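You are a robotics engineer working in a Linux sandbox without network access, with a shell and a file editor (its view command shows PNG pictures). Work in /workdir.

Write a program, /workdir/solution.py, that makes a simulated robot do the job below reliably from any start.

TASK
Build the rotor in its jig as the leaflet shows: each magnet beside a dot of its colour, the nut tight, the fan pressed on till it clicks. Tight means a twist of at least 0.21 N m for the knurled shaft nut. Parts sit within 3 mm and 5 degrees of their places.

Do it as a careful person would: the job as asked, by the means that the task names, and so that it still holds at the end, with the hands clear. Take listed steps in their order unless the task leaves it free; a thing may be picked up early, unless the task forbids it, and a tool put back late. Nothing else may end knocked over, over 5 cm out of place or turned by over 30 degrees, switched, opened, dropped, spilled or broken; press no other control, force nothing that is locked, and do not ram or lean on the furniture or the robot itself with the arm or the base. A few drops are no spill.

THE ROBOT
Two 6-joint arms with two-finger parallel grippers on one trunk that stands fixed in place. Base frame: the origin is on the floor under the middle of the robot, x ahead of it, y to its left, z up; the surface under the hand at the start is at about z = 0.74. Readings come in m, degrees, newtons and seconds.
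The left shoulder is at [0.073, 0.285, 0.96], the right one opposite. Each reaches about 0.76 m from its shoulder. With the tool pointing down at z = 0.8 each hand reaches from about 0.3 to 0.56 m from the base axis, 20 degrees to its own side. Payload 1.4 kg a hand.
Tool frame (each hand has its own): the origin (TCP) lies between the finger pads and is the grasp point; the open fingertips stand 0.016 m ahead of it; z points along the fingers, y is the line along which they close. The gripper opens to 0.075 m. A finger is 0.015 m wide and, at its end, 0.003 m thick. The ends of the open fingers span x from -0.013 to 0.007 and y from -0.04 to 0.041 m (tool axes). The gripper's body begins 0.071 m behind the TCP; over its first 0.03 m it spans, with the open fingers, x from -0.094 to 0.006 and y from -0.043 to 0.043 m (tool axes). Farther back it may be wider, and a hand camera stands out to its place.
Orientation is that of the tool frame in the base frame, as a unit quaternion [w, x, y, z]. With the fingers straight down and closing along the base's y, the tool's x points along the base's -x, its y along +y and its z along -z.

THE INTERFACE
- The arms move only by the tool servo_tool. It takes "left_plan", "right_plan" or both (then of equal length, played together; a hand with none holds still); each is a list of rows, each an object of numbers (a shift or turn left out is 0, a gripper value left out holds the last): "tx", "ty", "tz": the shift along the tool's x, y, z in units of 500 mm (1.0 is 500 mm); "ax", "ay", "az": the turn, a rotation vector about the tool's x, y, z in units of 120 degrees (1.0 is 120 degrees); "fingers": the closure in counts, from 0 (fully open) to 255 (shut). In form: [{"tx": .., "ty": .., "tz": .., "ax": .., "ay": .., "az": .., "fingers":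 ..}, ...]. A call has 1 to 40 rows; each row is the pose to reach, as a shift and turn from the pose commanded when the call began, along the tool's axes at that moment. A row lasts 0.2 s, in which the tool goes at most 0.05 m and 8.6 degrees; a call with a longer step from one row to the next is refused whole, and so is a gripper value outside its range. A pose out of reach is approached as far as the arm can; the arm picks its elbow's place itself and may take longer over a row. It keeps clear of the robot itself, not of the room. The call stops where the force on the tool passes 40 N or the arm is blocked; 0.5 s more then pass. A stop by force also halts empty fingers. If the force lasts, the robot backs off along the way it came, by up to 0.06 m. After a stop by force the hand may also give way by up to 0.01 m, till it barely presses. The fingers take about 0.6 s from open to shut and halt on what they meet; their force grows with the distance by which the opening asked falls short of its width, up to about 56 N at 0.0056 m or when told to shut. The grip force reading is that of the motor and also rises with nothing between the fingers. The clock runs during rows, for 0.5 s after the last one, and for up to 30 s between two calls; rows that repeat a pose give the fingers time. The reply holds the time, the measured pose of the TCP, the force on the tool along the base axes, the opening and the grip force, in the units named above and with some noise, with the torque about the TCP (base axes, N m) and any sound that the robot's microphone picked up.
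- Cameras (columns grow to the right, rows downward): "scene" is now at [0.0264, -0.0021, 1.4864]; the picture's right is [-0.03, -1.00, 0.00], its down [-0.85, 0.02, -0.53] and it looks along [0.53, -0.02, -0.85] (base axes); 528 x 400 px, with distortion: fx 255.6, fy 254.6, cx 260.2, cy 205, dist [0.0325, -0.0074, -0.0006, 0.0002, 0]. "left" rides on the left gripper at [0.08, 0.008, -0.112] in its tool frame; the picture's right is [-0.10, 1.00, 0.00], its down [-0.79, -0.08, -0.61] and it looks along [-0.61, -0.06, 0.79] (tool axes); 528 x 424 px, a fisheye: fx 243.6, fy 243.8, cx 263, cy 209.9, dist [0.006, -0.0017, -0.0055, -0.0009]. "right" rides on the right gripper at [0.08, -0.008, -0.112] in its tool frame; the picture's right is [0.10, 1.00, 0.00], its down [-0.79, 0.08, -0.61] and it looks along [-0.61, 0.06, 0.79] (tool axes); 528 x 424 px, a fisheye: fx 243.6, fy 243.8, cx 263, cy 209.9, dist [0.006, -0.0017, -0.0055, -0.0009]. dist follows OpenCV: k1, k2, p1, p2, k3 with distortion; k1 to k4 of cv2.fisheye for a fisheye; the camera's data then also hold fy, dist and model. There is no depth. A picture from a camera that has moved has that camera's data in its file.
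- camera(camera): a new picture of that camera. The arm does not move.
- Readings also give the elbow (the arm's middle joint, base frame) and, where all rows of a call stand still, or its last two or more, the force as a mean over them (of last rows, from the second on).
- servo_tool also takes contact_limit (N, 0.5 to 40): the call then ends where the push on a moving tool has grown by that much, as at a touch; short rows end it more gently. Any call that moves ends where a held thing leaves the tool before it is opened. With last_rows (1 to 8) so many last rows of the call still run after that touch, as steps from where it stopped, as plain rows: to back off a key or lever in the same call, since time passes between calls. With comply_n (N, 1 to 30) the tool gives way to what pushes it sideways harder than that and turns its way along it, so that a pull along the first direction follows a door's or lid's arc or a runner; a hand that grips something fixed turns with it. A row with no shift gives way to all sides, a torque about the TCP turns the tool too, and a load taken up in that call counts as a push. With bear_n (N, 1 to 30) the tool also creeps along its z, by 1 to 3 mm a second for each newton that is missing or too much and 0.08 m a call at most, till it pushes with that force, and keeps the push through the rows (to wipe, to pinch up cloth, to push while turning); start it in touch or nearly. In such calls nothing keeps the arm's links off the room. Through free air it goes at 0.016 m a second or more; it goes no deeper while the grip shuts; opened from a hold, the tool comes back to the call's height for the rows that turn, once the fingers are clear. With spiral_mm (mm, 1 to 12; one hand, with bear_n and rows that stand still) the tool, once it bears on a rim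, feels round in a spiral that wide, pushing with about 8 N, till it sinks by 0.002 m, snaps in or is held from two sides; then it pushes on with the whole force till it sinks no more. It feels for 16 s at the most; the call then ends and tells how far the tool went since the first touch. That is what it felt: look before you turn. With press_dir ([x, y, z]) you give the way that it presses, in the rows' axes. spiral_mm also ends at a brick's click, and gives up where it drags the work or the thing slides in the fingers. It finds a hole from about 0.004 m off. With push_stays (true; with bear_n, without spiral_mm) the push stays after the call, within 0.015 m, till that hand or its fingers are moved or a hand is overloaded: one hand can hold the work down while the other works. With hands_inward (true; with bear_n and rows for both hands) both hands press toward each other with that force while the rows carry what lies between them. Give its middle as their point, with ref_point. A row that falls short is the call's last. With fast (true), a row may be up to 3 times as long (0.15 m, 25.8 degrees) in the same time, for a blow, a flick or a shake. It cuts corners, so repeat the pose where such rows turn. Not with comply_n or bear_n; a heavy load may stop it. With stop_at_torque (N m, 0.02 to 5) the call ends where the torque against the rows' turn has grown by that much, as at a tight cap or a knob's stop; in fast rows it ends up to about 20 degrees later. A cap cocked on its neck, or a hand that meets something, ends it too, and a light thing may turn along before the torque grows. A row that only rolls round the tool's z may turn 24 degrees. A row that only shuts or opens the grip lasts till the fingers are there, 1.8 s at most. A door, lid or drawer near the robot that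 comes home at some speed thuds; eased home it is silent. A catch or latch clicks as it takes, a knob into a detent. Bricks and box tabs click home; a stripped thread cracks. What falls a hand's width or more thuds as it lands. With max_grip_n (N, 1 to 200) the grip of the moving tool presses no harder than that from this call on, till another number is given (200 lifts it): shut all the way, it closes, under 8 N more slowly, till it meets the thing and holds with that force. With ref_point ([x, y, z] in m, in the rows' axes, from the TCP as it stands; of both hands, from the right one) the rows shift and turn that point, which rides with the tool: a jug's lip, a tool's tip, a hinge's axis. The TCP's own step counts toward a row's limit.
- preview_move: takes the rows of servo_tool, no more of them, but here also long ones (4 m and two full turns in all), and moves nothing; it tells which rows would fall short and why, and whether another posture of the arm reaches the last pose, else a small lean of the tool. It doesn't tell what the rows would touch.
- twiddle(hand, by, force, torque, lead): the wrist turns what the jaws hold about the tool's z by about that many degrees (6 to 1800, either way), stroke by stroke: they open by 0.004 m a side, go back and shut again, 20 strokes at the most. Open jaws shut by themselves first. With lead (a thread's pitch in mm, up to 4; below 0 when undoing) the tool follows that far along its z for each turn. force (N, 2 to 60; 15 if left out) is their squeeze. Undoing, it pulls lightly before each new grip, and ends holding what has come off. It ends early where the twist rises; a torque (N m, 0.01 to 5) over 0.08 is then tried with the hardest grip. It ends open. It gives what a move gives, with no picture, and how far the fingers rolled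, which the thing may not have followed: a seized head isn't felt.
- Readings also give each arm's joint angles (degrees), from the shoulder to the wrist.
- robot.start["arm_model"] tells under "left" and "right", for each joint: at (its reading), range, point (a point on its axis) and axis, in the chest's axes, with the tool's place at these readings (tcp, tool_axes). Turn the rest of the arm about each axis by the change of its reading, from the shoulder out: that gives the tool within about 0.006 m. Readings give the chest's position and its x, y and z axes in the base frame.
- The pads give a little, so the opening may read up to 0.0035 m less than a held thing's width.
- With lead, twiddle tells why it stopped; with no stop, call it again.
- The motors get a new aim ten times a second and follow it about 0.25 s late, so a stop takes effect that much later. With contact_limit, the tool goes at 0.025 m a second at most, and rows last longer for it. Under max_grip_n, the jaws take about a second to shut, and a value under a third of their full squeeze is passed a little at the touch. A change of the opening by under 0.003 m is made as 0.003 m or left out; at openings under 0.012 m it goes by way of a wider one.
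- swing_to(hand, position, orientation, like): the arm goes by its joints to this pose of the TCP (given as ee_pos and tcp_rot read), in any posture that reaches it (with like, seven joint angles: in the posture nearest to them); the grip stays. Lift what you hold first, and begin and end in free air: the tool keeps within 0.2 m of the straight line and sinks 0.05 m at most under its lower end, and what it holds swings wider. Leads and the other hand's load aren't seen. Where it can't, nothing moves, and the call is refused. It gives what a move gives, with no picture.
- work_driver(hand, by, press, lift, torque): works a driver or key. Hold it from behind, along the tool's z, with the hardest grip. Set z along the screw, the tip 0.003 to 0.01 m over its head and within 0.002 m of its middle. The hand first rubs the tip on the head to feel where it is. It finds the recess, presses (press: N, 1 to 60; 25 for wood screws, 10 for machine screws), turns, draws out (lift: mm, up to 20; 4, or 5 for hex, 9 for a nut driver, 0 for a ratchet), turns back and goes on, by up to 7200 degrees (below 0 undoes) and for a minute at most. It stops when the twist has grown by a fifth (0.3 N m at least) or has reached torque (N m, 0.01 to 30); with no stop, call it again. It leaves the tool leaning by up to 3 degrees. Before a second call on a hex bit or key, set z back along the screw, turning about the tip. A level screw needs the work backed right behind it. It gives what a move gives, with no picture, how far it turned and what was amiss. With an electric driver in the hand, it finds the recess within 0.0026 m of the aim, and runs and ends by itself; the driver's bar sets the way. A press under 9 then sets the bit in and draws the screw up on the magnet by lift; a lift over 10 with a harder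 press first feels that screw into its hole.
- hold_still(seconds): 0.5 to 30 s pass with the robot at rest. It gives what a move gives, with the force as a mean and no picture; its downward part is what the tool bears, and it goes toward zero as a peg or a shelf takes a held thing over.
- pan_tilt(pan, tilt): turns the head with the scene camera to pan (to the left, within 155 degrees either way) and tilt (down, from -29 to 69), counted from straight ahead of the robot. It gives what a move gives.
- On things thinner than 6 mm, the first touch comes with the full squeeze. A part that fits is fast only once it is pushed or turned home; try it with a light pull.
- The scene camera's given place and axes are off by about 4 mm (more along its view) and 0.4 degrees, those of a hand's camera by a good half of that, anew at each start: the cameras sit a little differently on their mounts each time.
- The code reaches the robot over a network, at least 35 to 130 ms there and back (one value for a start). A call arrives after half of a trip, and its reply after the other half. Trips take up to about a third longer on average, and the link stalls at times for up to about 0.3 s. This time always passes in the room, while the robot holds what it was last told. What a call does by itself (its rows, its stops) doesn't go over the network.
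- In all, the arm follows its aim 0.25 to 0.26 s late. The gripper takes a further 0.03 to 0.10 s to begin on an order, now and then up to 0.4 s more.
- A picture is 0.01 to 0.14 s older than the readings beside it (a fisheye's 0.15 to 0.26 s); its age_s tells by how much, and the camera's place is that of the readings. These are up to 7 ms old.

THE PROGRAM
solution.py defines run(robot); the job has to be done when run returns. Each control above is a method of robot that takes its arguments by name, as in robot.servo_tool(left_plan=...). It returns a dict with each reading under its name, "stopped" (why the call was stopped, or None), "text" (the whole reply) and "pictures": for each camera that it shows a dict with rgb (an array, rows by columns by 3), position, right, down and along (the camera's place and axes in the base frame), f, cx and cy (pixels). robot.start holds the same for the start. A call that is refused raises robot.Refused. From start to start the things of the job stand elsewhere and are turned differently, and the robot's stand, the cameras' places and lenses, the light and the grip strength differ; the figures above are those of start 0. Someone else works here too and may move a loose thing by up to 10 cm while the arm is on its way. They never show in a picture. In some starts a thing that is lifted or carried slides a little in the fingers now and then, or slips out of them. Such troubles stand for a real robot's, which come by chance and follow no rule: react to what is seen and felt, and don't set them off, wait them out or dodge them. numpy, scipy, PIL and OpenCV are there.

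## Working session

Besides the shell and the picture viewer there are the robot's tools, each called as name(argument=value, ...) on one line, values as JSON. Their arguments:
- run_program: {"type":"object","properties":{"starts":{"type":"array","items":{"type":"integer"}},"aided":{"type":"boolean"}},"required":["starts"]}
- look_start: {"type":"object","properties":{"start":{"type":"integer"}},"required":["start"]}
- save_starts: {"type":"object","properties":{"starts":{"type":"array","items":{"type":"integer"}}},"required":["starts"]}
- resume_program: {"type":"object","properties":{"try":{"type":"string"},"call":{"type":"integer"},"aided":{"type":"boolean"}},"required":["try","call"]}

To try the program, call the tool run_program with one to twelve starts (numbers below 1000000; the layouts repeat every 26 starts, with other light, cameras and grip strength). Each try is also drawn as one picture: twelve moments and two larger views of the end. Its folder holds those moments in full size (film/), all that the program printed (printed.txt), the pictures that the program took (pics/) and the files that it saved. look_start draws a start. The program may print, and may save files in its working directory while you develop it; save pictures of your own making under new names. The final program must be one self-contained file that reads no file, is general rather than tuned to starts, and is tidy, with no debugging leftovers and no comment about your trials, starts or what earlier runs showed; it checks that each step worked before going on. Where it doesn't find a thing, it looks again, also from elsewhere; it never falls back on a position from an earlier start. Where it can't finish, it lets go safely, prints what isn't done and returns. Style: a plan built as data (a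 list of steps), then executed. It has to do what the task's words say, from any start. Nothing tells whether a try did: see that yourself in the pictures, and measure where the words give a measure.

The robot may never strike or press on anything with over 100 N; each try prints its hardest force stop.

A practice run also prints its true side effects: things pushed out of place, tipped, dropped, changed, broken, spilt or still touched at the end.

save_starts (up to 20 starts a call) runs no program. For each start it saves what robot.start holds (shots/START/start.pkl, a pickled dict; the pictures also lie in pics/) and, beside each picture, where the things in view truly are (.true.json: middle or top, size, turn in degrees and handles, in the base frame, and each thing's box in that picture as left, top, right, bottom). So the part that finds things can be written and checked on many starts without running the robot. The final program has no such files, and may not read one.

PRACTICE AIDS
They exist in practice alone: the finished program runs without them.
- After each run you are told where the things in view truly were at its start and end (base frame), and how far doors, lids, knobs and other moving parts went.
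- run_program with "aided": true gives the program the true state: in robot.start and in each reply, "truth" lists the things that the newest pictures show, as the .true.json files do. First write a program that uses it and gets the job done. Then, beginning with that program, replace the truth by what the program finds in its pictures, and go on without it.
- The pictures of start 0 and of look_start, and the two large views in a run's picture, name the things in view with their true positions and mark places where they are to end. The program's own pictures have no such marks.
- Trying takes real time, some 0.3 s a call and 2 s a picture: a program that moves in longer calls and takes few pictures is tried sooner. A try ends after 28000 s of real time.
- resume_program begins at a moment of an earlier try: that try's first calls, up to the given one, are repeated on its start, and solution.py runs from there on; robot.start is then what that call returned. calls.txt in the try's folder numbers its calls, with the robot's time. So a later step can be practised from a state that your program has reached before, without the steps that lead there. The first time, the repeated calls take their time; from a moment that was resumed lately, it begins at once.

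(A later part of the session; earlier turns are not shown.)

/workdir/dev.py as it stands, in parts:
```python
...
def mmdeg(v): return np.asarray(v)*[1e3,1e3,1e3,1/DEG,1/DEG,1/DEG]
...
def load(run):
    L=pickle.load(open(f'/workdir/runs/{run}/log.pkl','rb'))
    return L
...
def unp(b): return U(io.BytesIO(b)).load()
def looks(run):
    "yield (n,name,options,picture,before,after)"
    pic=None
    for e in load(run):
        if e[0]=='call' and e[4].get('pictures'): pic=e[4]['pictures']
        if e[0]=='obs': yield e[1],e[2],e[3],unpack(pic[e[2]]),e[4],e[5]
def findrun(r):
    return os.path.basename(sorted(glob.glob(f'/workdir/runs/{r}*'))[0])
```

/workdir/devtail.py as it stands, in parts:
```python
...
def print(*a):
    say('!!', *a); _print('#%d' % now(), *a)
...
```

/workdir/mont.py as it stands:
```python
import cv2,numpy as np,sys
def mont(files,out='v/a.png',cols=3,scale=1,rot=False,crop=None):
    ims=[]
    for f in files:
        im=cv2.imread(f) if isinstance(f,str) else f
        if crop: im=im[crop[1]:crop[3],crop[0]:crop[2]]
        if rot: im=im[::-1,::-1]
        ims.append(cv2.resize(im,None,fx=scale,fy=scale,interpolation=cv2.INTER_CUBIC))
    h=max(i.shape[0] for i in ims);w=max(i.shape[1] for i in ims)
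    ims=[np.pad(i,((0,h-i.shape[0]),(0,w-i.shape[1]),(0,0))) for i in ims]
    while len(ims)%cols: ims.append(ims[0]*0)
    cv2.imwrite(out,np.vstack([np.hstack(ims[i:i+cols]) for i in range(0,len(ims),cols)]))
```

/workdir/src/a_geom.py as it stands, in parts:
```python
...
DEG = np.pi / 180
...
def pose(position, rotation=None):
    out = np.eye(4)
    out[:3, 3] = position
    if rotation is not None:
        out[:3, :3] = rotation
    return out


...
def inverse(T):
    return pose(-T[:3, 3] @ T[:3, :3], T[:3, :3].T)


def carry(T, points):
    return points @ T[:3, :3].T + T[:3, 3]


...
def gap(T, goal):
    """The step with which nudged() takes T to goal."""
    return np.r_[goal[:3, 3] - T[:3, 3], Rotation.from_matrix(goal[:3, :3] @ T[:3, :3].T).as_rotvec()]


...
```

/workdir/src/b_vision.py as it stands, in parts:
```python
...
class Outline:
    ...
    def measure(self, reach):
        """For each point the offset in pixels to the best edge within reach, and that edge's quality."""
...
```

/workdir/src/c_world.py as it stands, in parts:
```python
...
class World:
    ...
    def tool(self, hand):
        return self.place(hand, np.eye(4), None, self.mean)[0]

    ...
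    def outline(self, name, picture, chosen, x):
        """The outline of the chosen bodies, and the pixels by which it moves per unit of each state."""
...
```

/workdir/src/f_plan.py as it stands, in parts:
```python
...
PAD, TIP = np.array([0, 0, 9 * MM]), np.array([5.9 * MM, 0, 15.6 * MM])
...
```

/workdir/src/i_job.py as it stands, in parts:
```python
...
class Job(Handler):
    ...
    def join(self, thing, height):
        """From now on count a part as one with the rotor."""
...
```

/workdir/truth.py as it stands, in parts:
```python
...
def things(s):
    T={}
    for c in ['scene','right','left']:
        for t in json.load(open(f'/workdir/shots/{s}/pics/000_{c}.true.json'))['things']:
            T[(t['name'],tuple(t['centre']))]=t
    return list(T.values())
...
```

View /workdir/v/a.png

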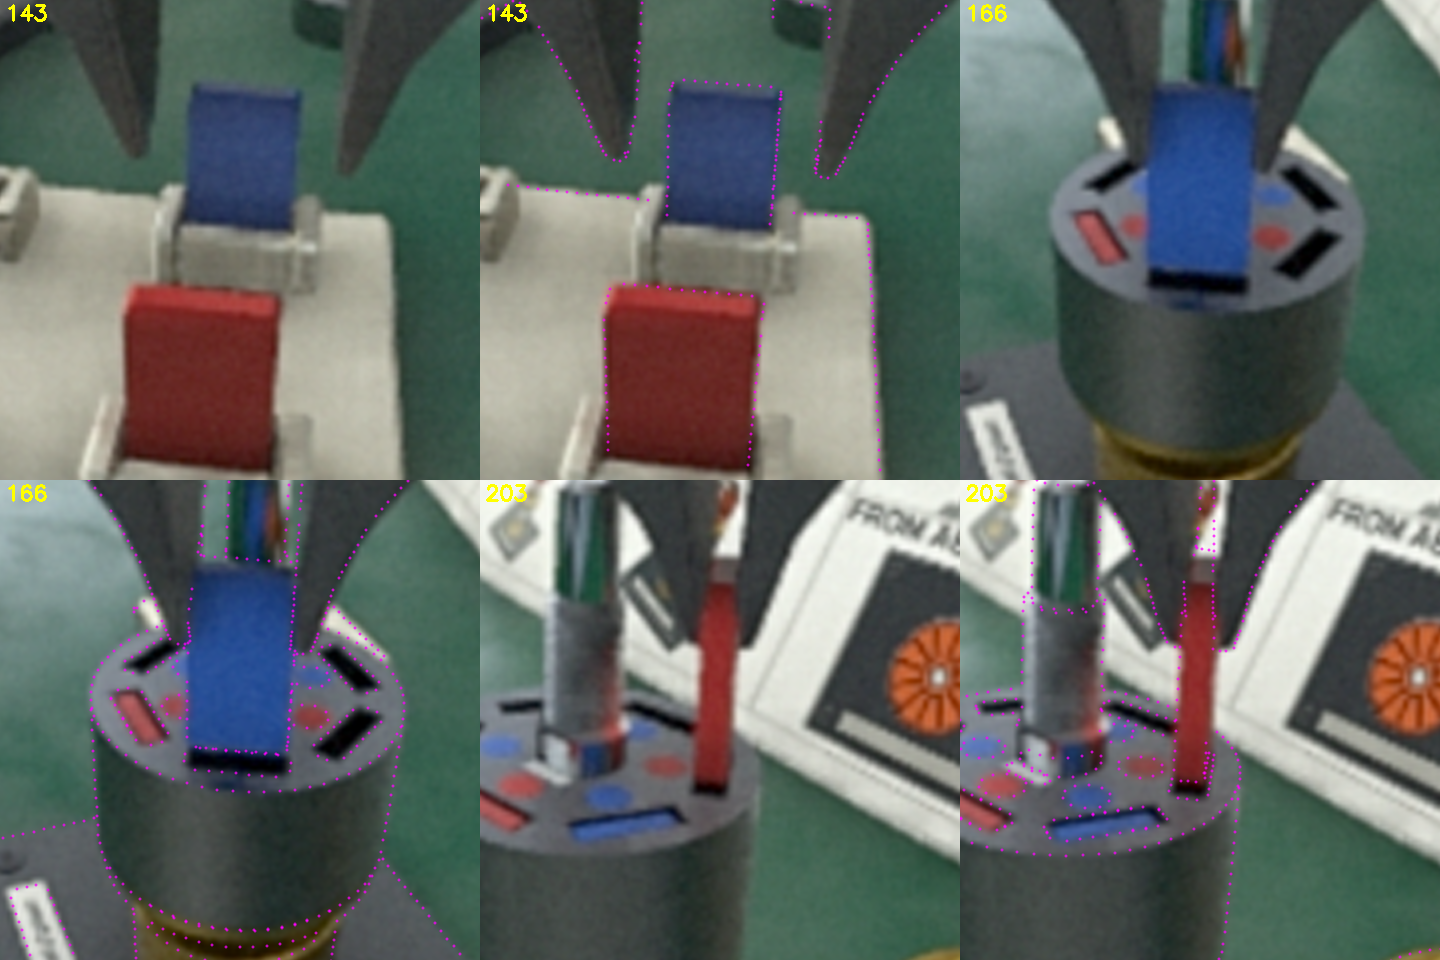

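```bash
cd /workdir && cat > t22.py <<'E'
from dev import *
run=findrun(sys.argv[1]);ns=[int(a) for a in sys.argv[2].split(',')]
for n,name,k,pic,b,a in looks(run):
    if n not in ns: continue
    w=unp(a); 
    ks=[k for k,t in enumerate(w.things) if t.kind in sys.argv[3].split(',')]
    k=min(ks,key=lambda k:np.linalg.norm(w.pose(w.things[k])[:3,3]-carry(w.tool(name),PAD)))
    O,J=w.outline(name,pic,[k],w.mean)
    off,q=O.measure(2);off3,q3=O.measure(4)
    loc=carry(inverse(w.pose(w.things[k])),O.point)*1e3
    nl=O.normal@w.pose(w.things[k])[:3,:3]
    print(n)
    for i in range(len(off)): print(loc[i].round(1),nl[i].round(1),O.step[i].round(2),'off %.1f q %.2f | %.1f %.2f'%(off[i],q[i],off3[i],q3[i]))
E
python3 t22.py 031_start0 143,166 blue
```

```text
143
[ 0.8  7.9 31.7] [-0.   1.   0.2] [-0.14 -0.15  0.66] off -1.9 q 0.19 | -1.9 0.24
[-0.8  7.9 31.7] [0.  1.  0.2] [-0.14 -0.15  0.66] off -1.9 q 0.16 | -1.9 0.23
[-0.8 -7.9 31.7] [ 0. -1. -0.] [-0.14 -0.15  0.66] off 0.5 q 0.15 | 0.5 0.15
[ 0.8 -7.9 31.7] [-0. -1. -0.] [-0.14 -0.15  0.66] off -1.5 q 0.12 | -1.5 0.12
[ 2.3 -6.1 31.7] [0.4 0.  0.9] [-0.14 -0.15  0.66] off -0.1 q 0.20 | -0.1 0.21
[ 2.3 -4.4 31.7] [0.4 0.  0.9] [-0.14 -0.15  0.66] off -0.3 q 0.10 | -0.3 0.10
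[ 2.3 -2.6 31.7] [ 0.4 -0.   0.9] [-0.14 -0.15  0.66] off -0.5 q 0.12 | -0.5 0.13
[ 2.3 -0.9 31.7] [ 0.4 -0.   0.9] [-0.14 -0.15  0.66] off -1.5 q 0.09 | -1.5 0.09
[ 2.3  0.9 31.7] [ 0.4 -0.   0.9] [-0.14 -0.15  0.66] off -1.6 q 0.11 | -1.6 0.12
[ 2.3  2.6 31.7] [ 0.4 -0.   0.9] [-0.14 -0.15  0.66] off -1.5 q 0.16 | -1.5 0.16
[ 2.3  4.4 31.7] [0.4 0.  0.9] [-0.14 -0.15  0.66] off -0.5 q 0.12 | -0.5 0.12
[ 2.3  6.1 31.7] [ 0.4 -0.   0.9] [-0.14 -0.15  0.66] off -0.1 q 0.10 | -0.1 0.11
[-2.3  7.9 10.1] [ 0.1 -1.  -0. ] [-0.58 -0.41 -0.77] off -2.6 q 0.23 | -2.6 0.25
[-2.3  7.9 12.1] [ 0.1 -1.  -0. ] [-0.58 -0.41 -0.77] off -2.0 q 0.43 | -2.0 0.44
[-2.3  7.9 14. ] [ 0.1 -1.   0. ] [-0.58 -0.41 -0.77] off -1.5 q 0.51 | -1.5 0.51
[-2.3  7.9 16. ] [ 0.1 -1.  -0. ] [ 0.14  0.15 -0.66] off -0.2 q 0.06 | -0.2 0.08
[-2.3  7.9 18. ] [ 0.1 -1.  -0. ] [ 0.14  0.15 -0.66] off -0.5 q 0.17 | -0.5 0.21
[-2.3  7.9 19.9] [ 0.1 -1.  -0. ] [ 0.14  0.15 -0.66] off -0.8 q 0.16 | -0.8 0.19
[-2.3  7.9 21.9] [ 0.1 -1.   0. ] [ 0.14  0.15 -0.66] off -0.4 q 0.23 | -0.4 0.23
[-2.3  7.9 23.8] [ 0.1 -1.  -0. ] [ 0.14  0.15 -0.66] off -0.4 q 0.15 | -0.4 0.18
[-2.3  7.9 25.8] [ 0.1 -1.   0. ] [ 0.14  0.15 -0.66] off -0.4 q 0.15 | -0.4 0.15
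[-2.3  7.9 27.8] [ 0.1 -1.   0. ] [ 0.14  0.15 -0.66] off -0.3 q 0.11 | -0.3 0.13
[-2.3  7.9 29.7] [ 0.1 -1.  -0. ] [ 0.14  0.15 -0.66] off 0.1 q 0.09 | 0.1 0.11
[-2.3 -7.9 10.1] [ 0. -1. -0.] [0.58 0.41 0.77] off 1.3 q 0.32 | 1.3 0.32
[-2.3 -7.9 12.1] [ 0. -1.  0.] [0.58 0.41 0.77] off 1.0 q 0.45 | 1.0 0.46
[-2.3 -7.9 14. ] [ 0. -1. -0.] [0.58 0.41 0.77] off 0.7 q 0.45 | 0.7 0.46
[-2.3 -7.9 16. ] [ 0. -1.  0.] [-0.14 -0.15  0.66] off 1.2 q 0.16 | 1.2 0.16
[-2.3 -7.9 18. ] [ 0. -1.  0.] [-0.14 -0.15  0.66] off 0.4 q 0.24 | 0.4 0.24
[-2.3 -7.9 19.9] [ 0. -1.  0.] [-0.14 -0.15  0.66] off 0.5 q 0.16 | 0.5 0.20
[-2.3 -7.9 21.9] [ 0. -1.  0.] [-0.14 -0.15  0.66] off 0.8 q 0.20 | 0.8 0.24
[-2.3 -7.9 23.8] [ 0. -1.  0.] [-0.14 -0.15  0.66] off 0.4 q 0.31 | 0.4 0.31
[-2.3 -7.9 25.8] [ 0. -1.  0.] [-0.14 -0.15  0.66] off 0.4 q 0.24 | 0.4 0.24
[-2.3 -7.9 27.8] [ 0. -1.  0.] [-0.14 -0.15  0.66] off 0.1 q 0.14 | 0.1 0.16
[-2.3 -7.9 29.7] [ 0. -1.  0.] [-0.14 -0.15  0.66] off 0.3 q 0.12 | 0.3 0.13
[ 2.3 -7.9 10.1] [ 0. -1. -0.] [0.58 0.41 0.77] off 0.8 q 0.47 | 0.8 0.48
[ 2.3 -7.9 12.1] [ 0. -1. -0.] [0.58 0.41 0.77] off 1.2 q 0.39 | 1.2 0.39
[ 2.3 -7.9 14. ] [ 0. -1.  0.] [-0.14 -0.15  0.66] off 0.5 q 0.24 | 0.5 0.24
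[ 2.3 -7.9 16. ] [ 0. -1.  0.] [-0.14 -0.15  0.66] off 0.4 q 0.22 | 0.4 0.23
[ 2.3 -7.9 18. ] [ 0. -1. -0.] [-0.14 -0.15  0.66] off 0.5 q 0.21 | 0.5 0.23
[ 2.3 -7.9 19.9] [ 0. -1. -0.] [-0.14 -0.15  0.66] off 0.4 q 0.24 | 0.4 0.26
[ 2.3 -7.9 21.9] [ 0. -1.  0.] [-0.14 -0.15  0.66] off 0.3 q 0.28 | 0.3 0.29
[ 2.3 -7.9 23.8] [ 0. -1.  0.] [-0.14 -0.15  0.66] off -1.0 q 0.20 | -1.0 0.22
[ 2.3 -7.9 25.8] [ 0. -1. -0.] [-0.14 -0.15  0.66] off 0.2 q 0.13 | 0.2 0.15
[ 2.3 -7.9 27.8] [ 0. -1.  0.] [-0.14 -0.15  0.66] off 0.4 q 0.13 | 0.4 0.14
[ 2.3 -7.9 29.7] [ 0. -1.  0.] [-0.14 -0.15  0.66] off 0.4 q 0.08 | 0.4 0.09
166
[ 2.3 -6.1 31.7] [ 0.4 -0.   0.9] [-0.14 -0.15  0.66] off -1.1 q 0.00 | -4.2 0.10
[ 2.3 -4.4 31.7] [ 0.4 -0.   0.9] [-0.36 -0.14  0.65] off 2.8 q 0.04 | 2.8 0.05
[ 2.3 -2.6 31.7] [0.4 0.  0.9] [-0.36 -0.14  0.65] off -1.8 q 0.20 | -2.5 0.21
[ 2.3 -0.9 31.7] [ 0.4 -0.   0.9] [-0.36 -0.14  0.65] off -3.4 q 0.04 | -3.4 0.06
[ 2.3  0.9 31.7] [ 0.4 -0.   0.9] [-0.36 -0.14  0.65] off -1.3 q 0.11 | -1.3 0.16
[ 2.3  2.6 31.7] [ 0.4 -0.   0.9] [-0.36 -0.14  0.65] off -0.3 q 0.12 | -0.3 0.13
[ 2.3  4.4 31.7] [ 0.4 -0.   0.9] [-0.14 -0.15  0.66] off -0.6 q 0.01 | -0.6 0.01
[ 2.3  6.1 31.7] [0.4 0.  0.9] [-0.14 -0.15  0.66] off -0.1 q 0.00 | -0.1 0.00
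[-2.3  6.1  0.3] [-0.6 -0.  -0.8] [-0.89  0.37  0.74] off 0.0 q 0.39 | 0.0 0.48
[-2.3  4.4  0.3] [-0.6  0.  -0.8] [-0.89  0.37  0.74] off 0.3 q 0.35 | 0.5 0.37
[-2.3  2.6  0.3] [-0.6  0.  -0.8] [-0.89  0.37  0.74] off 0.1 q 0.32 | 0.5 0.38
[-2.3  0.9  0.3] [-0.6 -0.  -0.8] [-0.89  0.37  0.74] off 0.1 q 0.39 | 0.1 0.49
[-2.3 -0.9  0.3] [-0.6 -0.  -0.8] [-0.89  0.37  0.74] off 0.1 q 0.45 | 0.1 0.56
[-2.3 -2.6  0.3] [-0.6  0.  -0.8] [-0.89  0.37  0.74] off 0.1 q 0.45 | 0.1 0.56
[-2.3 -4.4  0.3] [-0.6  0.  -0.8] [-0.89  0.37  0.74] off -0.0 q 0.45 | -0.0 0.56
[-2.3 -6.1  0.3] [-0.6  0.  -0.8] [-0.89  0.37  0.74] off 0.1 q 0.45 | 0.1 0.56
[-0.8 -7.9  0.3] [-0. -1. -0.] [0.11 0.35 0.62] off -0.0 q 0.53 | -0.0 0.54
[ 0.8 -7.9  0.3] [-0. -1. -0.] [0.11 0.35 0.62] off 0.1 q 0.58 | 0.1 0.60
[-2.3  7.9  2.3] [ 0.1 -1.   0. ] [-0.11 -0.35 -0.62] off -0.5 q 0.58 | -0.5 0.59
[-2.3  7.9  4.2] [ 0.1 -1.   0. ] [-0.11 -0.35 -0.62] off -0.6 q 0.60 | -0.6 0.60
[-2.3  7.9  6.2] [ 0.1 -1.   0. ] [ 0.06 -1.5  -1.16] off -0.5 q 0.31 | -0.5 0.32
[-2.3  7.9  8.1] [ 0.1 -1.   0. ] [ 0.06 -1.5  -1.16] off -0.5 q 0.40 | -0.5 0.41
[-2.3  7.9 10.1] [ 0.1 -1.  -0. ] [ 0.06 -1.5  -1.16] off -0.2 q 0.28 | -0.2 0.29
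[-2.3  7.9 12.1] [ 0.1 -1.   0. ] [-0.11 -0.35 -0.62] off -0.3 q 0.58 | -0.3 0.60
[-2.3  7.9 18. ] [ 0.1 -1.   0. ] [-0.11 -0.35 -0.62] off -1.6 q 0.54 | -1.6 0.55
[-2.3  7.9 19.9] [ 0.1 -1.   0. ] [ 0.28 -0.4  -0.72] off 0.1 q 0.46 | 0.1 0.47
[-2.3 -7.9  2.3] [ 0. -1.  0.] [0.11 0.35 0.62] off 0.0 q 0.58 | 0.0 0.60
[-2.3 -7.9  4.2] [ 0. -1.  0.] [0.11 0.35 0.62] off 0.5 q 0.60 | 0.5 0.60
[-2.3 -7.9  6.2] [ 0. -1.  0.] [0.11 0.35 0.62] off 0.5 q 0.58 | 0.5 0.60
[-2.3 -7.9  8.1] [ 0. -1. -0.] [-0.06  1.5   1.16] off 0.5 q 0.35 | 0.5 0.39
[-2.3 -7.9 10.1] [ 0. -1.  0.] [0.11 0.35 0.62] off 0.5 q 0.60 | 0.5 0.60
[-2.3 -7.9 12.1] [ 0. -1.  0.] [0.11 0.35 0.62] off 0.1 q 0.58 | 0.1 0.60
[-2.3 -7.9 18. ] [ 0. -1.  0.] [0.11 0.35 0.62] off 0.4 q 0.57 | 0.4 0.57
[ 2.3 -7.9  2.3] [ 0. -1.  0.] [0.11 0.35 0.62] off 0.1 q 0.58 | 0.1 0.60
[ 2.3 -7.9  4.2] [ 0. -1.  0.] [-0.06  1.5   1.16] off 0.4 q 0.40 | 0.4 0.40
[ 2.3 -7.9  6.2] [ 0. -1.  0.] [-0.06  1.5   1.16] off 0.5 q 0.25 | 0.5 0.28
[ 2.3 -7.9  8.1] [ 0. -1.  0.] [0.11 0.35 0.62] off 0.1 q 0.58 | 0.1 0.60
[ 2.3 -7.9 10.1] [ 0. -1.  0.] [0.11 0.35 0.62] off -0.1 q 0.58 | -0.1 0.60
[ 2.3 -7.9 14. ] [ 0. -1.  0.] [0.11 0.35 0.62] off -0.0 q 0.42 | -0.0 0.46
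[ 2.3 -7.9 16. ] [ 0. -1. -0.] [0.11 0.35 0.62] off -0.4 q 0.60 | -0.4 0.60
```

```bash
cd /workdir && cat > t23.py <<'E'
from dev import *
run=findrun(sys.argv[1]);a,b=int(sys.argv[2]),int(sys.argv[3])
for e in load(run):
    if e[0]=='call' and a<=e[1]<=b and e[4].get('truth'):
        r=e[4]
        print(e[1],e[2],'w%.1f'%(r['right_width']*1e3),r['right_torque'],' | '.join('%s %d,%d,%d t%d y%d'%(t['name'].split()[-1][:4],t['centre'][0]*1e3,t['centre'][1]*1e3,round((t['foot_top_z'][0]-.74)*1e3),t['tilt'],t['yaw']+90) for t in r['truth'] if any(k in t['name'] for k in sys.argv[4].split(','))))
E
python3 t23.py 031_start0 562 626 collared,core,nut,ring; ls runs/031_start0; cat runs/031_start0/printed.txt | tail
```

```text
562 servo_tool w44.5 [-0.02, 0.01, -0.04] shaf 535,-100,17 t0 y-7 | core 535,-100,55 t0 y-7 | ring 535,-100,87 t0 y-48 | nut 535,-100,101 t0 y139
calls.txt
film
film.png
log.pkl
pics
printed.txt
solution.py
trace.txt
#143 put a magnet into slot 2: the blue isn't where it was
#236 put a magnet into slot 4: the blue isn't where it was
#331 put a magnet into slot 6: the blue isn't where it was
#583 screw the nut tight: stopped in row 4 (right hand): the held thing left the tool; the commanded pose is now the measured one
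#617 screw the nut tight: stopped in row 4 (right hand): the held thing left the tool; the commanded pose is now the measured one
#649 screw the nut tight: stopped in row 5 (right hand): the held thing left the tool; the commanded pose is now the measured one
#675 screw the nut tight: stopped in row 4 (right hand): the held thing left the tool; the commanded pose is now the measured one
#715 screw the nut tight: stopped in row 5 (right hand): the held thing left the tool; the commanded pose is now the measured one
#722 NOT DONE screw the nut tightTraceback (most recent call last):
  File "/workdir/t23.py", line 6, in <module>
    print(e[1],e[2],'w%.1f'%(r['right_width']*1e3),r['right_torque'],' | '.join('%s %d,%d,%d t%d y%d'%(t['name'].split()[-1][:4],t['centre'][0]*1e3,t['centre'][1]*1e3,round((t['foot_top_z'][0]-.74)*1e3),t['tilt'],t['yaw']+90) for t in r['truth'] if any(k in t['name'] for k in sys.argv[4].split(','))))
                             ~^^^^^^^^^^^^^^^
KeyError: 'right_width'
```

```bash
cd /workdir && sed -i "s/'w%.1f'%(r\['right_width'\]\*1e3),r\['right_torque'\]/r.get('right_width'),r.get('right_torque')/" t23.py && python3 t23.py 031_start0 562 626 collared,core,nut,ring;  python3 t23.py 031_start0 720 726 collared,core,nut,ring,magnet; python3 - <<'E'
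from dev import *
for e in load('031_start0'):
    if e[0]=='call' and e[1]==721: print(e[4]['truth'][:3]); print(e[4]['text'][:3000])
E
```

```text
562 servo_tool 0.0445 [-0.02, 0.01, -0.04] shaf 535,-100,17 t0 y-7 | core 535,-100,55 t0 y-7 | ring 535,-100,87 t0 y-48 | nut 535,-100,101 t0 y139
563 camera None None shaf 535,-100,17 t0 y-7 | core 535,-100,55 t0 y-7 | ring 535,-100,87 t0 y-48 | nut 535,-100,101 t0 y139
564 servo_tool 0.0265 [0.03, 0.02, -0.01] shaf 535,-100,17 t0 y-7 | core 535,-100,55 t0 y-7 | ring 535,-100,87 t0 y-47 | nut 535,-100,101 t0 y139
565 servo_tool 0.0265 [0.06, 0.0, 0.05] shaf 535,-100,17 t0 y-7 | core 535,-100,55 t0 y-7 | ring 535,-100,87 t0 y-48 | nut 535,-100,101 t0 y35
566 servo_tool 0.0437 [0.04, 0.01, 0.03] shaf 535,-100,17 t0 y-7 | core 535,-100,55 t0 y-7 | ring 535,-100,87 t0 y-48 | nut 535,-100,101 t0 y35
567 servo_tool 0.0437 [-0.02, -0.02, -0.04] shaf 535,-100,17 t0 y-7 | core 535,-100,55 t0 y-7 | ring 535,-100,87 t0 y-48 | nut 535,-100,101 t0 y35
568 camera None None shaf 535,-100,17 t0 y-7 | core 535,-100,55 t0 y-7 | ring 535,-100,87 t0 y-48 | nut 535,-100,101 t0 y35
569 servo_tool 0.0265 [-0.05, -0.09, -0.03] shaf 535,-100,17 t0 y-7 | core 535,-100,55 t0 y-7 | ring 535,-100,87 t0 y-47 | nut 535,-100,101 t0 y35
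570 servo_tool 0.0265 [0.02, -0.08, 0.06] shaf 535,-100,17 t0 y-7 | core 535,-100,55 t0 y-7 | ring 535,-100,87 t0 y-48 | nut 535,-100,100 t0 y-68
571 servo_tool 0.0445 [-0.02, 0.01, 0.0] shaf 535,-100,17 t0 y-7 | core 535,-100,55 t0 y-7 | ring 535,-100,87 t0 y-48 | nut 535,-100,100 t0 y-68
572 servo_tool 0.0445 [-0.02, -0.02, -0.05] shaf 535,-100,17 t0 y-7 | core 535,-100,55 t0 y-7 | ring 535,-100,87 t0 y-48 | nut 535,-100,100 t0 y-68
573 camera None None shaf 535,-100,17 t0 y-7 | core 535,-100,55 t0 y-7 | ring 535,-100,87 t0 y-48 | nut 535,-100,100 t0 y-68
574 servo_tool 0.0265 [0.0, -0.09, -0.02] shaf 535,-100,17 t0 y-7 | core 535,-100,55 t0 y-7 | ring 535,-100,87 t0 y-47 | nut 535,-100,100 t0 y-68
575 servo_tool 0.0265 [0.02, 0.04, 0.27] shaf 535,-100,17 t0 y-10 | core 535,-100,55 t0 y-10 | ring 535,-100,87 t0 y-51 | nut 535,-100,100 t0 y190
576 servo_tool 0.0437 [-0.01, 0.03, 0.07] shaf 535,-100,17 t0 y-9 | core 535,-100,55 t0 y-9 | ring 535,-100,87 t0 y-50 | nut 535,-100,100 t0 y191
577 servo_tool 0.0437 [-0.04, -0.02, -0.03] shaf 535,-100,17 t0 y-9 | core 535,-100,55 t0 y-9 | ring 535,-100,87 t0 y-50 | nut 535,-100,100 t0 y191
578 camera None None shaf 535,-100,17 t0 y-9 | core 535,-100,55 t0 y-9 | ring 535,-100,87 t0 y-50 | nut 535,-100,100 t0 y191
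579 servo_tool 0.0265 [0.05, 0.06, 0.03] shaf 535,-100,17 t0 y-9 | core 535,-100,55 t0 y-9 | ring 535,-100,87 t0 y-49 | nut 535,-100,100 t0 y191
580 servo_tool 0.0265 [-0.11, -0.07, 0.37] shaf 535,-100,17 t0 y-15 | core 535,-100,55 t0 y-15 | ring 535,-100,87 t0 y-55 | nut 535,-100,100 t0 y172
581 servo_tool 0.0265 [-0.01, 0.03, 0.35] shaf 535,-100,17 t0 y-21 | core 535,-100,55 t0 y-21 | ring 535,-100,87 t0 y-61 | nut 535,-100,100 t0 y166
582 servo_tool 0.0254 [0.12, -0.06, 0.41] shaf 535,-100,17 t0 y-23 | core 535,-100,55 t0 y-23 | ring 535,-100,87 t0 y-64 | nut 535,-100,100 t0 y163
583 servo_tool 0.0 [-0.01, -0.01, -0.02] shaf 535,-100,17 t0 y-17 | core 535,-100,55 t0 y-16 | ring 535,-100,87 t0 y-57 | nut 535,-100,100 t0 y169
584 servo_tool 0.0121 [0.06, -0.02, -0.02] shaf 535,-100,17 t0 y-14 | core 535,-100,55 t0 y-14 | ring 535,-100,87 t0 y-55 | nut 535,-100,100 t0 y172
585 swing_to 0.0121 [-0.02, -0.01, 0.0] shaf 535,-100,17 t0 y-12 | core 535,-100,55 t0 y-12 | ring 535,-100,87 t0 y-53 | nut 535,-100,100 t0 y173
586 servo_tool 0.0121 [-0.01, -0.02, 0.03] shaf 535,-100,17 t0 y-9 | core 535,-100,55 t0 y-9 | ring 535,-100,87 t0 y-49 | nut 535,-100,100 t0 y177
587 servo_tool 0.0745 [0.02, 0.04, 0.03] shaf 535,-100,17 t0 y-9 | core 535,-100,55 t0 y-9 | ring 535,-100,87 t0 y-49 | nut 535,-100,100 t0 y177
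588 servo_tool 0.0745 [-0.01, 0.03, -0.03] shaf 535,-100,17 t0 y-9 | core 535,-100,55 t0 y-9 | ring 535,-100,87 t0 y-49 | nut 535,-100,100 t0 y177
589 camera None None shaf 535,-100,17 t0 y-9 | core 535,-100,55 t0 y-9 | ring 535,-100,87 t0 y-49 | nut 535,-100,100 t0 y177
590 servo_tool 0.0445 [-0.03, 0.01, 0.02] shaf 535,-100,17 t0 y-9 | core 535,-100,55 t0 y-9 | ring 535,-100,87 t0 y-49 | nut 535,-100,100 t0 y177
591 servo_tool 0.0445 [-0.06, -0.04, 0.0] shaf 535,-100,17 t0 y-9 | core 535,-100,55 t0 y-9 | ring 535,-100,87 t0 y-49 | nut 535,-100,100 t0 y177
592 camera None None shaf 535,-100,17 t0 y-9 | core 535,-100,55 t0 y-9 | ring 535,-100,87 t0 y-49 | nut 535,-100,100 t0 y177
593 servo_tool 0.0445 [0.0, 0.01, 0.04] shaf 535,-100,17 t0 y-9 | core 535,-100,55 t0 y-9 | ring 535,-100,87 t0 y-49 | nut 535,-100,100 t0 y177
594 camera None None shaf 535,-100,17 t0 y-9 | core 535,-100,55 t0 y-9 | ring 535,-100,87 t0 y-49 | nut 535,-100,100 t0 y177
595 servo_tool 0.0445 [0.01, 0.05, 0.06] shaf 535,-100,17 t0 y-9 | core 535,-100,55 t0 y-9 | ring 535,-100,87 t0 y-49 | nut 535,-100,100 t0 y177
596 servo_tool 0.0445 [0.01, -0.06, -0.01] shaf 535,-100,17 t0 y-9 | core 535,-100,55 t0 y-9 | ring 535,-100,87 t0 y-49 | nut 535,-100,100 t0 y177
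597 servo_tool 0.0445 [0.01, -0.04, 0.03] shaf 535,-100,17 t0 y-9 | core 535,-100,55 t0 y-9 | ring 535,-100,87 t0 y-49 | nut 535,-100,100 t0 y177
598 camera None None shaf 535,-100,17 t0 y-9 | core 535,-100,55 t0 y-9 | ring 535,-100,87 t0 y-49 | nut 535,-100,100 t0 y177
599 servo_tool 0.0445 [0.01, 0.05, 0.04] shaf 535,-100,17 t0 y-9 | core 535,-100,55 t0 y-9 | ring 535,-100,87 t0 y-49 | nut 535,-100,100 t0 y177
600 servo_tool 0.0445 [0.0, 0.03, 0.01] shaf 535,-100,17 t0 y-9 | core 535,-100,55 t0 y-9 | ring 535,-100,87 t0 y-49 | nut 535,-100,100 t0 y177
601 servo_tool 0.0445 [0.0, -0.04, 0.01] shaf 535,-100,17 t0 y-9 | core 535,-100,55 t0 y-9 | ring 535,-100,87 t0 y-49 | nut 535,-100,100 t0 y177
602 servo_tool 0.0445 [0.01, 0.01, 0.05] shaf 535,-100,17 t0 y-9 | core 535,-100,55 t0 y-9 | ring 535,-100,87 t0 y-49 | nut 535,-100,100 t0 y177
603 servo_tool 0.0445 [-0.08, -0.03, -0.06] shaf 535,-100,17 t0 y-9 | core 535,-100,55 t0 y-9 | ring 535,-100,87 t0 y-49 | nut 535,-100,100 t0 y177
604 camera None None shaf 535,-100,17 t0 y-9 | core 535,-100,55 t0 y-9 | ring 535,-100,87 t0 y-49 | nut 535,-100,100 t0 y177
605 servo_tool 0.0265 [0.03, 0.04, 0.0] shaf 535,-100,17 t0 y-9 | core 535,-100,55 t0 y-8 | ring 535,-100,87 t0 y-49 | nut 535,-100,100 t0 y177
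606 servo_tool 0.0269 [0.01, -0.03, 0.54] shaf 535,-100,17 t0 y-18 | core 535,-100,55 t0 y-18 | ring 535,-100,87 t0 y-58 | nut 535,-100,100 t0 y168
607 servo_tool 0.0265 [0.05, 0.06, 0.43] shaf 535,-100,17 t0 y-23 | core 535,-100,55 t0 y-23 | ring 535,-100,87 t0 y-63 | nut 535,-100,100 t0 y163
608 servo_tool 0.0265 [0.02, -0.05, 0.54] shaf 535,-100,17 t0 y-24 | core 535,-100,55 t0 y-24 | ring 535,-100,87 t0 y-64 | nut 535,-100,100 t0 y162
609 servo_tool 0.0265 [0.11, -0.01, 0.43] shaf 536,-100,17 t0 y-24 | core 535,-100,55 t0 y-24 | ring 535,-100,87 t0 y-65 | nut 536,-100,100 t0 y161
610 servo_tool 0.0437 [0.03, 0.04, 0.02] shaf 535,-100,17 t0 y-19 | core 535,-100,55 t0 y-19 | ring 535,-100,87 t0 y-60 | nut 535,-100,100 t0 y166
611 servo_tool 0.0437 [-0.02, -0.04, 0.02] shaf 535,-100,17 t0 y-9 | core 535,-100,55 t0 y-9 | ring 535,-100,87 t0 y-49 | nut 535,-100,100 t0 y177
612 camera None None shaf 535,-100,17 t0 y-9 | core 535,-100,55 t0 y-9 | ring 535,-100,87 t0 y-49 | nut 535,-100,100 t0 y177
613 servo_tool 0.0265 [-0.13, -0.11, -0.01] shaf 535,-100,17 t0 y-8 | core 535,-100,55 t0 y-8 | ring 535,-100,87 t0 y-49 | nut 535,-100,100 t0 y177
614 servo_tool 0.0269 [-0.04, 0.02, 0.4] shaf 535,-100,17 t0 y-18 | core 535,-100,55 t0 y-18 | ring 535,-100,87 t0 y-59 | nut 535,-100,100 t0 y167
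615 servo_tool 0.0265 [0.04, -0.01, 0.48] shaf 535,-100,17 t0 y-23 | core 535,-100,55 t0 y-23 | ring 535,-100,87 t0 y-63 | nut 535,-100,100 t0 y162
616 servo_tool 0.0254 [0.06, -0.07, 0.37] shaf 535,-100,17 t0 y-23 | core 535,-100,55 t0 y-23 | ring 535,-100,87 t0 y-64 | nut 535,-100,100 t0 y162
617 servo_tool 0.0 [0.01, 0.02, 0.02] shaf 535,-100,17 t0 y-16 | core 535,-100,55 t0 y-16 | ring 535,-100,87 t0 y-57 | nut 535,-100,100 t0 y168
618 servo_tool 0.0121 [-0.02, 0.04, -0.01] shaf 535,-100,17 t0 y-15 | core 535,-100,55 t0 y-15 | ring 535,-100,87 t0 y-55 | nut 535,-100,100 t0 y170
619 swing_to 0.0121 [0.0, 0.0, -0.03] shaf 535,-100,17 t0 y-14 | core 535,-100,55 t0 y-14 | ring 535,-100,87 t0 y-55 | nut 535,-100,100 t0 y171
620 servo_tool 0.0121 [0.01, -0.04, 0.03] shaf 535,-100,17 t0 y-9 | core 535,-100,55 t0 y-9 | ring 535,-100,87 t0 y-49 | nut 535,-100,100 t0 y176
621 servo_tool 0.0749 [0.01, -0.01, -0.01] shaf 535,-100,17 t0 y-9 | core 535,-100,55 t0 y-9 | ring 535,-100,87 t0 y-49 | nut 535,-100,100 t0 y176
622 servo_tool 0.0749 [-0.02, 0.03, -0.04] shaf 535,-100,17 t0 y-9 | core 535,-100,55 t0 y-9 | ring 535,-100,87 t0 y-49 | nut 535,-100,100 t0 y176
623 camera None None shaf 535,-100,17 t0 y-9 | core 535,-100,55 t0 y-9 | ring 535,-100,87 t0 y-49 | nut 535,-100,100 t0 y176
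624 servo_tool 0.0437 [-0.01, -0.01, -0.03] shaf 535,-100,17 t0 y-9 | core 535,-100,55 t0 y-9 | ring 535,-100,87 t0 y-49 | nut 535,-100,100 t0 y176
625 servo_tool 0.0437 [-0.01, -0.05, -0.04] shaf 535,-100,17 t0 y-9 | core 535,-100,55 t0 y-9 | ring 535,-100,87 t0 y-49 | nut 535,-100,100 t0 y176
626 camera None None shaf 535,-100,17 t0 y-9 | core 535,-100,55 t0 y-9 | ring 535,-100,87 t0 y-49 | nut 535,-100,100 t0 y176
720 servo_tool 0.0749 [-0.01, 0.0, -0.04] shaf 535,-100,17 t0 y-9 | core 535,-100,55 t0 y-9 | ring 535,-100,87 t0 y-49 | magn 548,-84,55 t0 y51 | magn 528,-81,55 t0 y112 | magn 542,-119,55 t0 y112 | magn 555,-103,55 t0 y-9 | magn 515,-97,55 t0 y-9 | magn 522,-116,55 t0 y51 | nut 535,-100,100 t0 y173 | hold 442,-206,0 t0 y16
721 camera None None shaf 535,-100,17 t0 y-9 | core 535,-100,55 t0 y-9 | ring 535,-100,87 t0 y-49 | magn 548,-84,55 t0 y51 | magn 528,-81,55 t0 y112 | magn 542,-119,55 t0 y112 | magn 555,-103,55 t0 y-9 | magn 515,-97,55 t0 y-9 | magn 522,-116,55 t0 y51 | nut 535,-100,100 t0 y173 | hold 442,-206,0 t0 y16
722 servo_tool 0.0749 [-0.03, -0.02, 0.01] shaf 535,-100,17 t0 y-9 | core 535,-100,55 t0 y-9 | ring 535,-100,87 t0 y-49 | magn 548,-84,55 t0 y51 | magn 528,-81,55 t0 y112 | magn 542,-119,55 t0 y112 | magn 555,-103,55 t0 y-9 | magn 515,-97,55 t0 y-9 | magn 522,-116,55 t0 y51 | nut 535,-100,100 t0 y173 | hold 442,-206,0 t0 y16
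[{'name': 'collared shaft', 'centre': [0.535, -0.1, 0.814], 'size': [0.054, 0.054, 0.114], 'yaw': -99.0, 'tilt': 0, 'foot_top_z': [0.757, 0.871]}, {'name': 'slotted core', 'centre': [0.535, -0.1, 0.811], 'size': [0.056, 0.056, 0.032], 'yaw': -99.0, 'tilt': 0, 'foot_top_z': [0.795, 0.827]}, {'name': 'brass end ring', 'centre': [0.535, -0.1, 0.833], 'size': [0.054, 0.054, 0.013], 'yaw': -139.0, 'tilt': 0, 'foot_top_z': [0.827, 0.84]}]
taken
```

```bash
cd /workdir && cat > t24.py <<'E'
from dev import *
run=findrun(sys.argv[1]);a,b=int(sys.argv[2]),int(sys.argv[3])
NAMES = {'shaft': 'collared', 'core': 'core', 'ring': 'ring', 'nut': 'nut', 'fan': 'fan', 'red': 'red m', 'blue': 'blue m'}
tr=None
for e in load(run):
    if e[0]=='call':
        tr=e[4].get('truth') or tr
        if a<=e[1]<=b and e[2]!='camera':
            r=e[4];h='left' if 'left_plan' in e[3] else 'right'
            print('    ',e[1],len(e[3].get(h+'_plan',[])),np.array(r[h+'_ee_pos'])*1e3,r[h+'_force'],[ (t['centre'],t['tilt']) for t in tr if 'magnet' in t['name'] and t['centre'][2]>.815])
    if e[0]=='aim' and a<=e[1]<=b: print('       aim',(e[3][:3,3]*1e3).round(1),'aim-read',mmdeg(gap(e[4],e[3])).round(1))
    if e[0]=='obs' and a<=e[1]<=b:
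        w=unp(e[5]);t=[t for t in w.things if t.hand]
        if not t: continue
        t=t[0];T=w.pose(t);J=w.pose([t for t in w.things if t.kind=='jig'][0])
        est=(carry(inverse(J)@T,np.array([0,0,.016])))*1e3
        c=min([x for x in tr if NAMES[t.kind] in x['name']],key=lambda x:-x['centre'][2])
        print(e[1],'est',est.round(1),'tilt',(T[:2,2]/DEG).round(1),'true',((np.array(c['centre'])-[.535,-.1,.74])*1e3).round(1),c['tilt'])
E
python3 t24.py 031_start0 193 218
```

```text
     193 17 [ 540.2 -120.9  941.6] [-3.0, -1.0, -0.8] [([0.545, -0.12, 0.918], 1)]
       aim [ 544.7 -117.3  942.7] aim-read [ 4.5  3.6  1.1  0.1 -1.2  1.9]
     194 2 [ 535.5 -121.7  874.6] [0.0, -0.2, 0.0] [([0.54, -0.121, 0.852], 2)]
       aim [ 542.9 -117.4  875.9] aim-read [ 7.4  4.3  1.3  0.9 -1.9  0.8]
195 est [ 10.6 -19.4 114.3] tilt [0.2 0.4] true [ 11. -19. 114.] 1
     196 3 [ 540.1 -118.6  865.6] [-3.3, -1.7, 0.1] [([0.545, -0.118, 0.843], 1)]
       aim [ 542.2 -116.1  865.6] aim-read [ 2.1  2.5 -0.   0.4 -0.6  0.7]
     197 3 [ 541.1 -118.   867.3] [0.8, -0.4, -0.8] [([0.546, -0.118, 0.843], 1)]
       aim [ 543.6 -115.5  871. ] aim-read [ 2.5  2.5  3.7  0.7 -0.9  0.5]
     198 3 [ 541.2 -117.8  867.6] [1.8, 0.1, -2.2] [([0.546, -0.117, 0.844], 1)]
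       aim [ 543.7 -115.6  870.8] aim-read [ 2.5  2.2  3.2  0.7 -0.7  0.1]
     199 3 [ 542.2 -117.4  867.8] [1.9, -0.2, -0.6] [([0.547, -0.116, 0.844], 0)]
       aim [ 545.  -116.9  868.8] aim-read [ 2.8  0.5  1.   0.  -0.5  0.1]
200 est [ 11.7 -16.6 105.5] tilt [0.1 0.2] true [ 12. -16. 104.] 0
     201 3 [ 541.7 -117.8  867.8] [3.8, 0.4, -0.9] [([0.547, -0.117, 0.844], 1)]
       aim [ 541.9 -118.5  869.7] aim-read [ 0.2 -0.7  1.9 -0.2  0.1 -0.4]
     202 5 [ 544.2 -117.6  864.6] [-0.9, -0.1, 3.6] [([0.55, -0.116, 0.843], 0)]
       aim [ 544.1 -117.3  860.1] aim-read [-0.1  0.3 -4.5 -0.2  0.1 -0.2]
203 est [ 14.1 -15.9 103.7] tilt [-0.4  0. ] true [ 15. -16. 103.] 0
     204 4 [ 544.6 -118.6  872.5] [-1.9, 0.2, -1.0] [([0.548, -0.115, 0.849], 1)]
       aim [ 543.2 -117.5  872.9] aim-read [-1.4  1.1  0.4  0.3  0.4  0.1]
205 est [ 12.7 -16.  110.5] tilt [0.8 0.1] true [ 13. -15. 109.] 1
     206 3 [ 543.6 -119.8  868.5] [2.6, 1.1, -0.8] [([0.547, -0.116, 0.845], 1)]
       aim [ 546.7 -119.9  871.3] aim-read [ 3.1 -0.1  2.8 -0.1 -0.9  0.2]
207 est [ 11.8 -16.7 106.4] tilt [0.6 0.1] true [ 13. -16. 105.] 1
     208 3 [ 543.7 -119.9  868.6] [2.4, 0.2, -0.3] [([0.548, -0.116, 0.845], 1)]
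       aim [ 546.4 -119.8  871.6] aim-read [ 2.7  0.1  3.  -0.2 -1.2  0.2]
     209 5 [ 546.8 -117.8  864.6] [-0.7, -0.3, 4.9] [([0.552, -0.115, 0.842], 1)]
       aim [ 545.4 -120.   860.1] aim-read [-1.4 -2.2 -4.5 -0.5  0.3  0.2]
210 est [ 16.1 -15.5 103.8] tilt [-0.9 -0.1] true [ 17. -15. 102.] 1
     211 4 [ 544.  -118.9  871. ] [-2.6, -0.7, 0.1] [([0.548, -0.115, 0.848], 1)]
       aim [ 543.6 -118.8  870.1] aim-read [-0.4  0.1 -0.9 -0.2  0.3  0.8]
212 est [ 12.7 -16.3 110.2] tilt [ 1.  -0.1] true [ 13. -15. 108.] 1
     213 3 [ 542.3 -120.5  867.1] [2.5, 0.4, -0.2] [([0.546, -0.117, 0.843], 1)]
       aim [ 545.7 -120.9  870.5] aim-read [ 3.4 -0.4  3.4 -0.1 -1.2  0.2]
214 est [ 10.2 -17.6 104.9] tilt [0.8 0.1] true [ 11. -17. 103.] 1
     215 5 [ 541.4 -120.3  860.7] [-0.6, -0.3, 1.1] [([0.546, -0.117, 0.838], 0)]
       aim [ 544.7 -120.5  860.1] aim-read [ 3.3 -0.2 -0.6 -0.3 -0.9  0.3]
216 est [ 10.2 -18.   99.6] tilt [0.5 0.1] true [ 11. -17.  98.] 0
     217 5 [ 541.  -119.4  854.6] [-1.0, -0.9, 1.5] [([0.546, -0.117, 0.832], 1)]
       aim [ 543.7 -118.9  853.8] aim-read [ 2.7  0.5 -0.8  0.1 -0.7  0.6]
218 est [ 10.  -18.1  93.8] tilt [0.6 0. ] true [ 11. -17.  92.] 1
```

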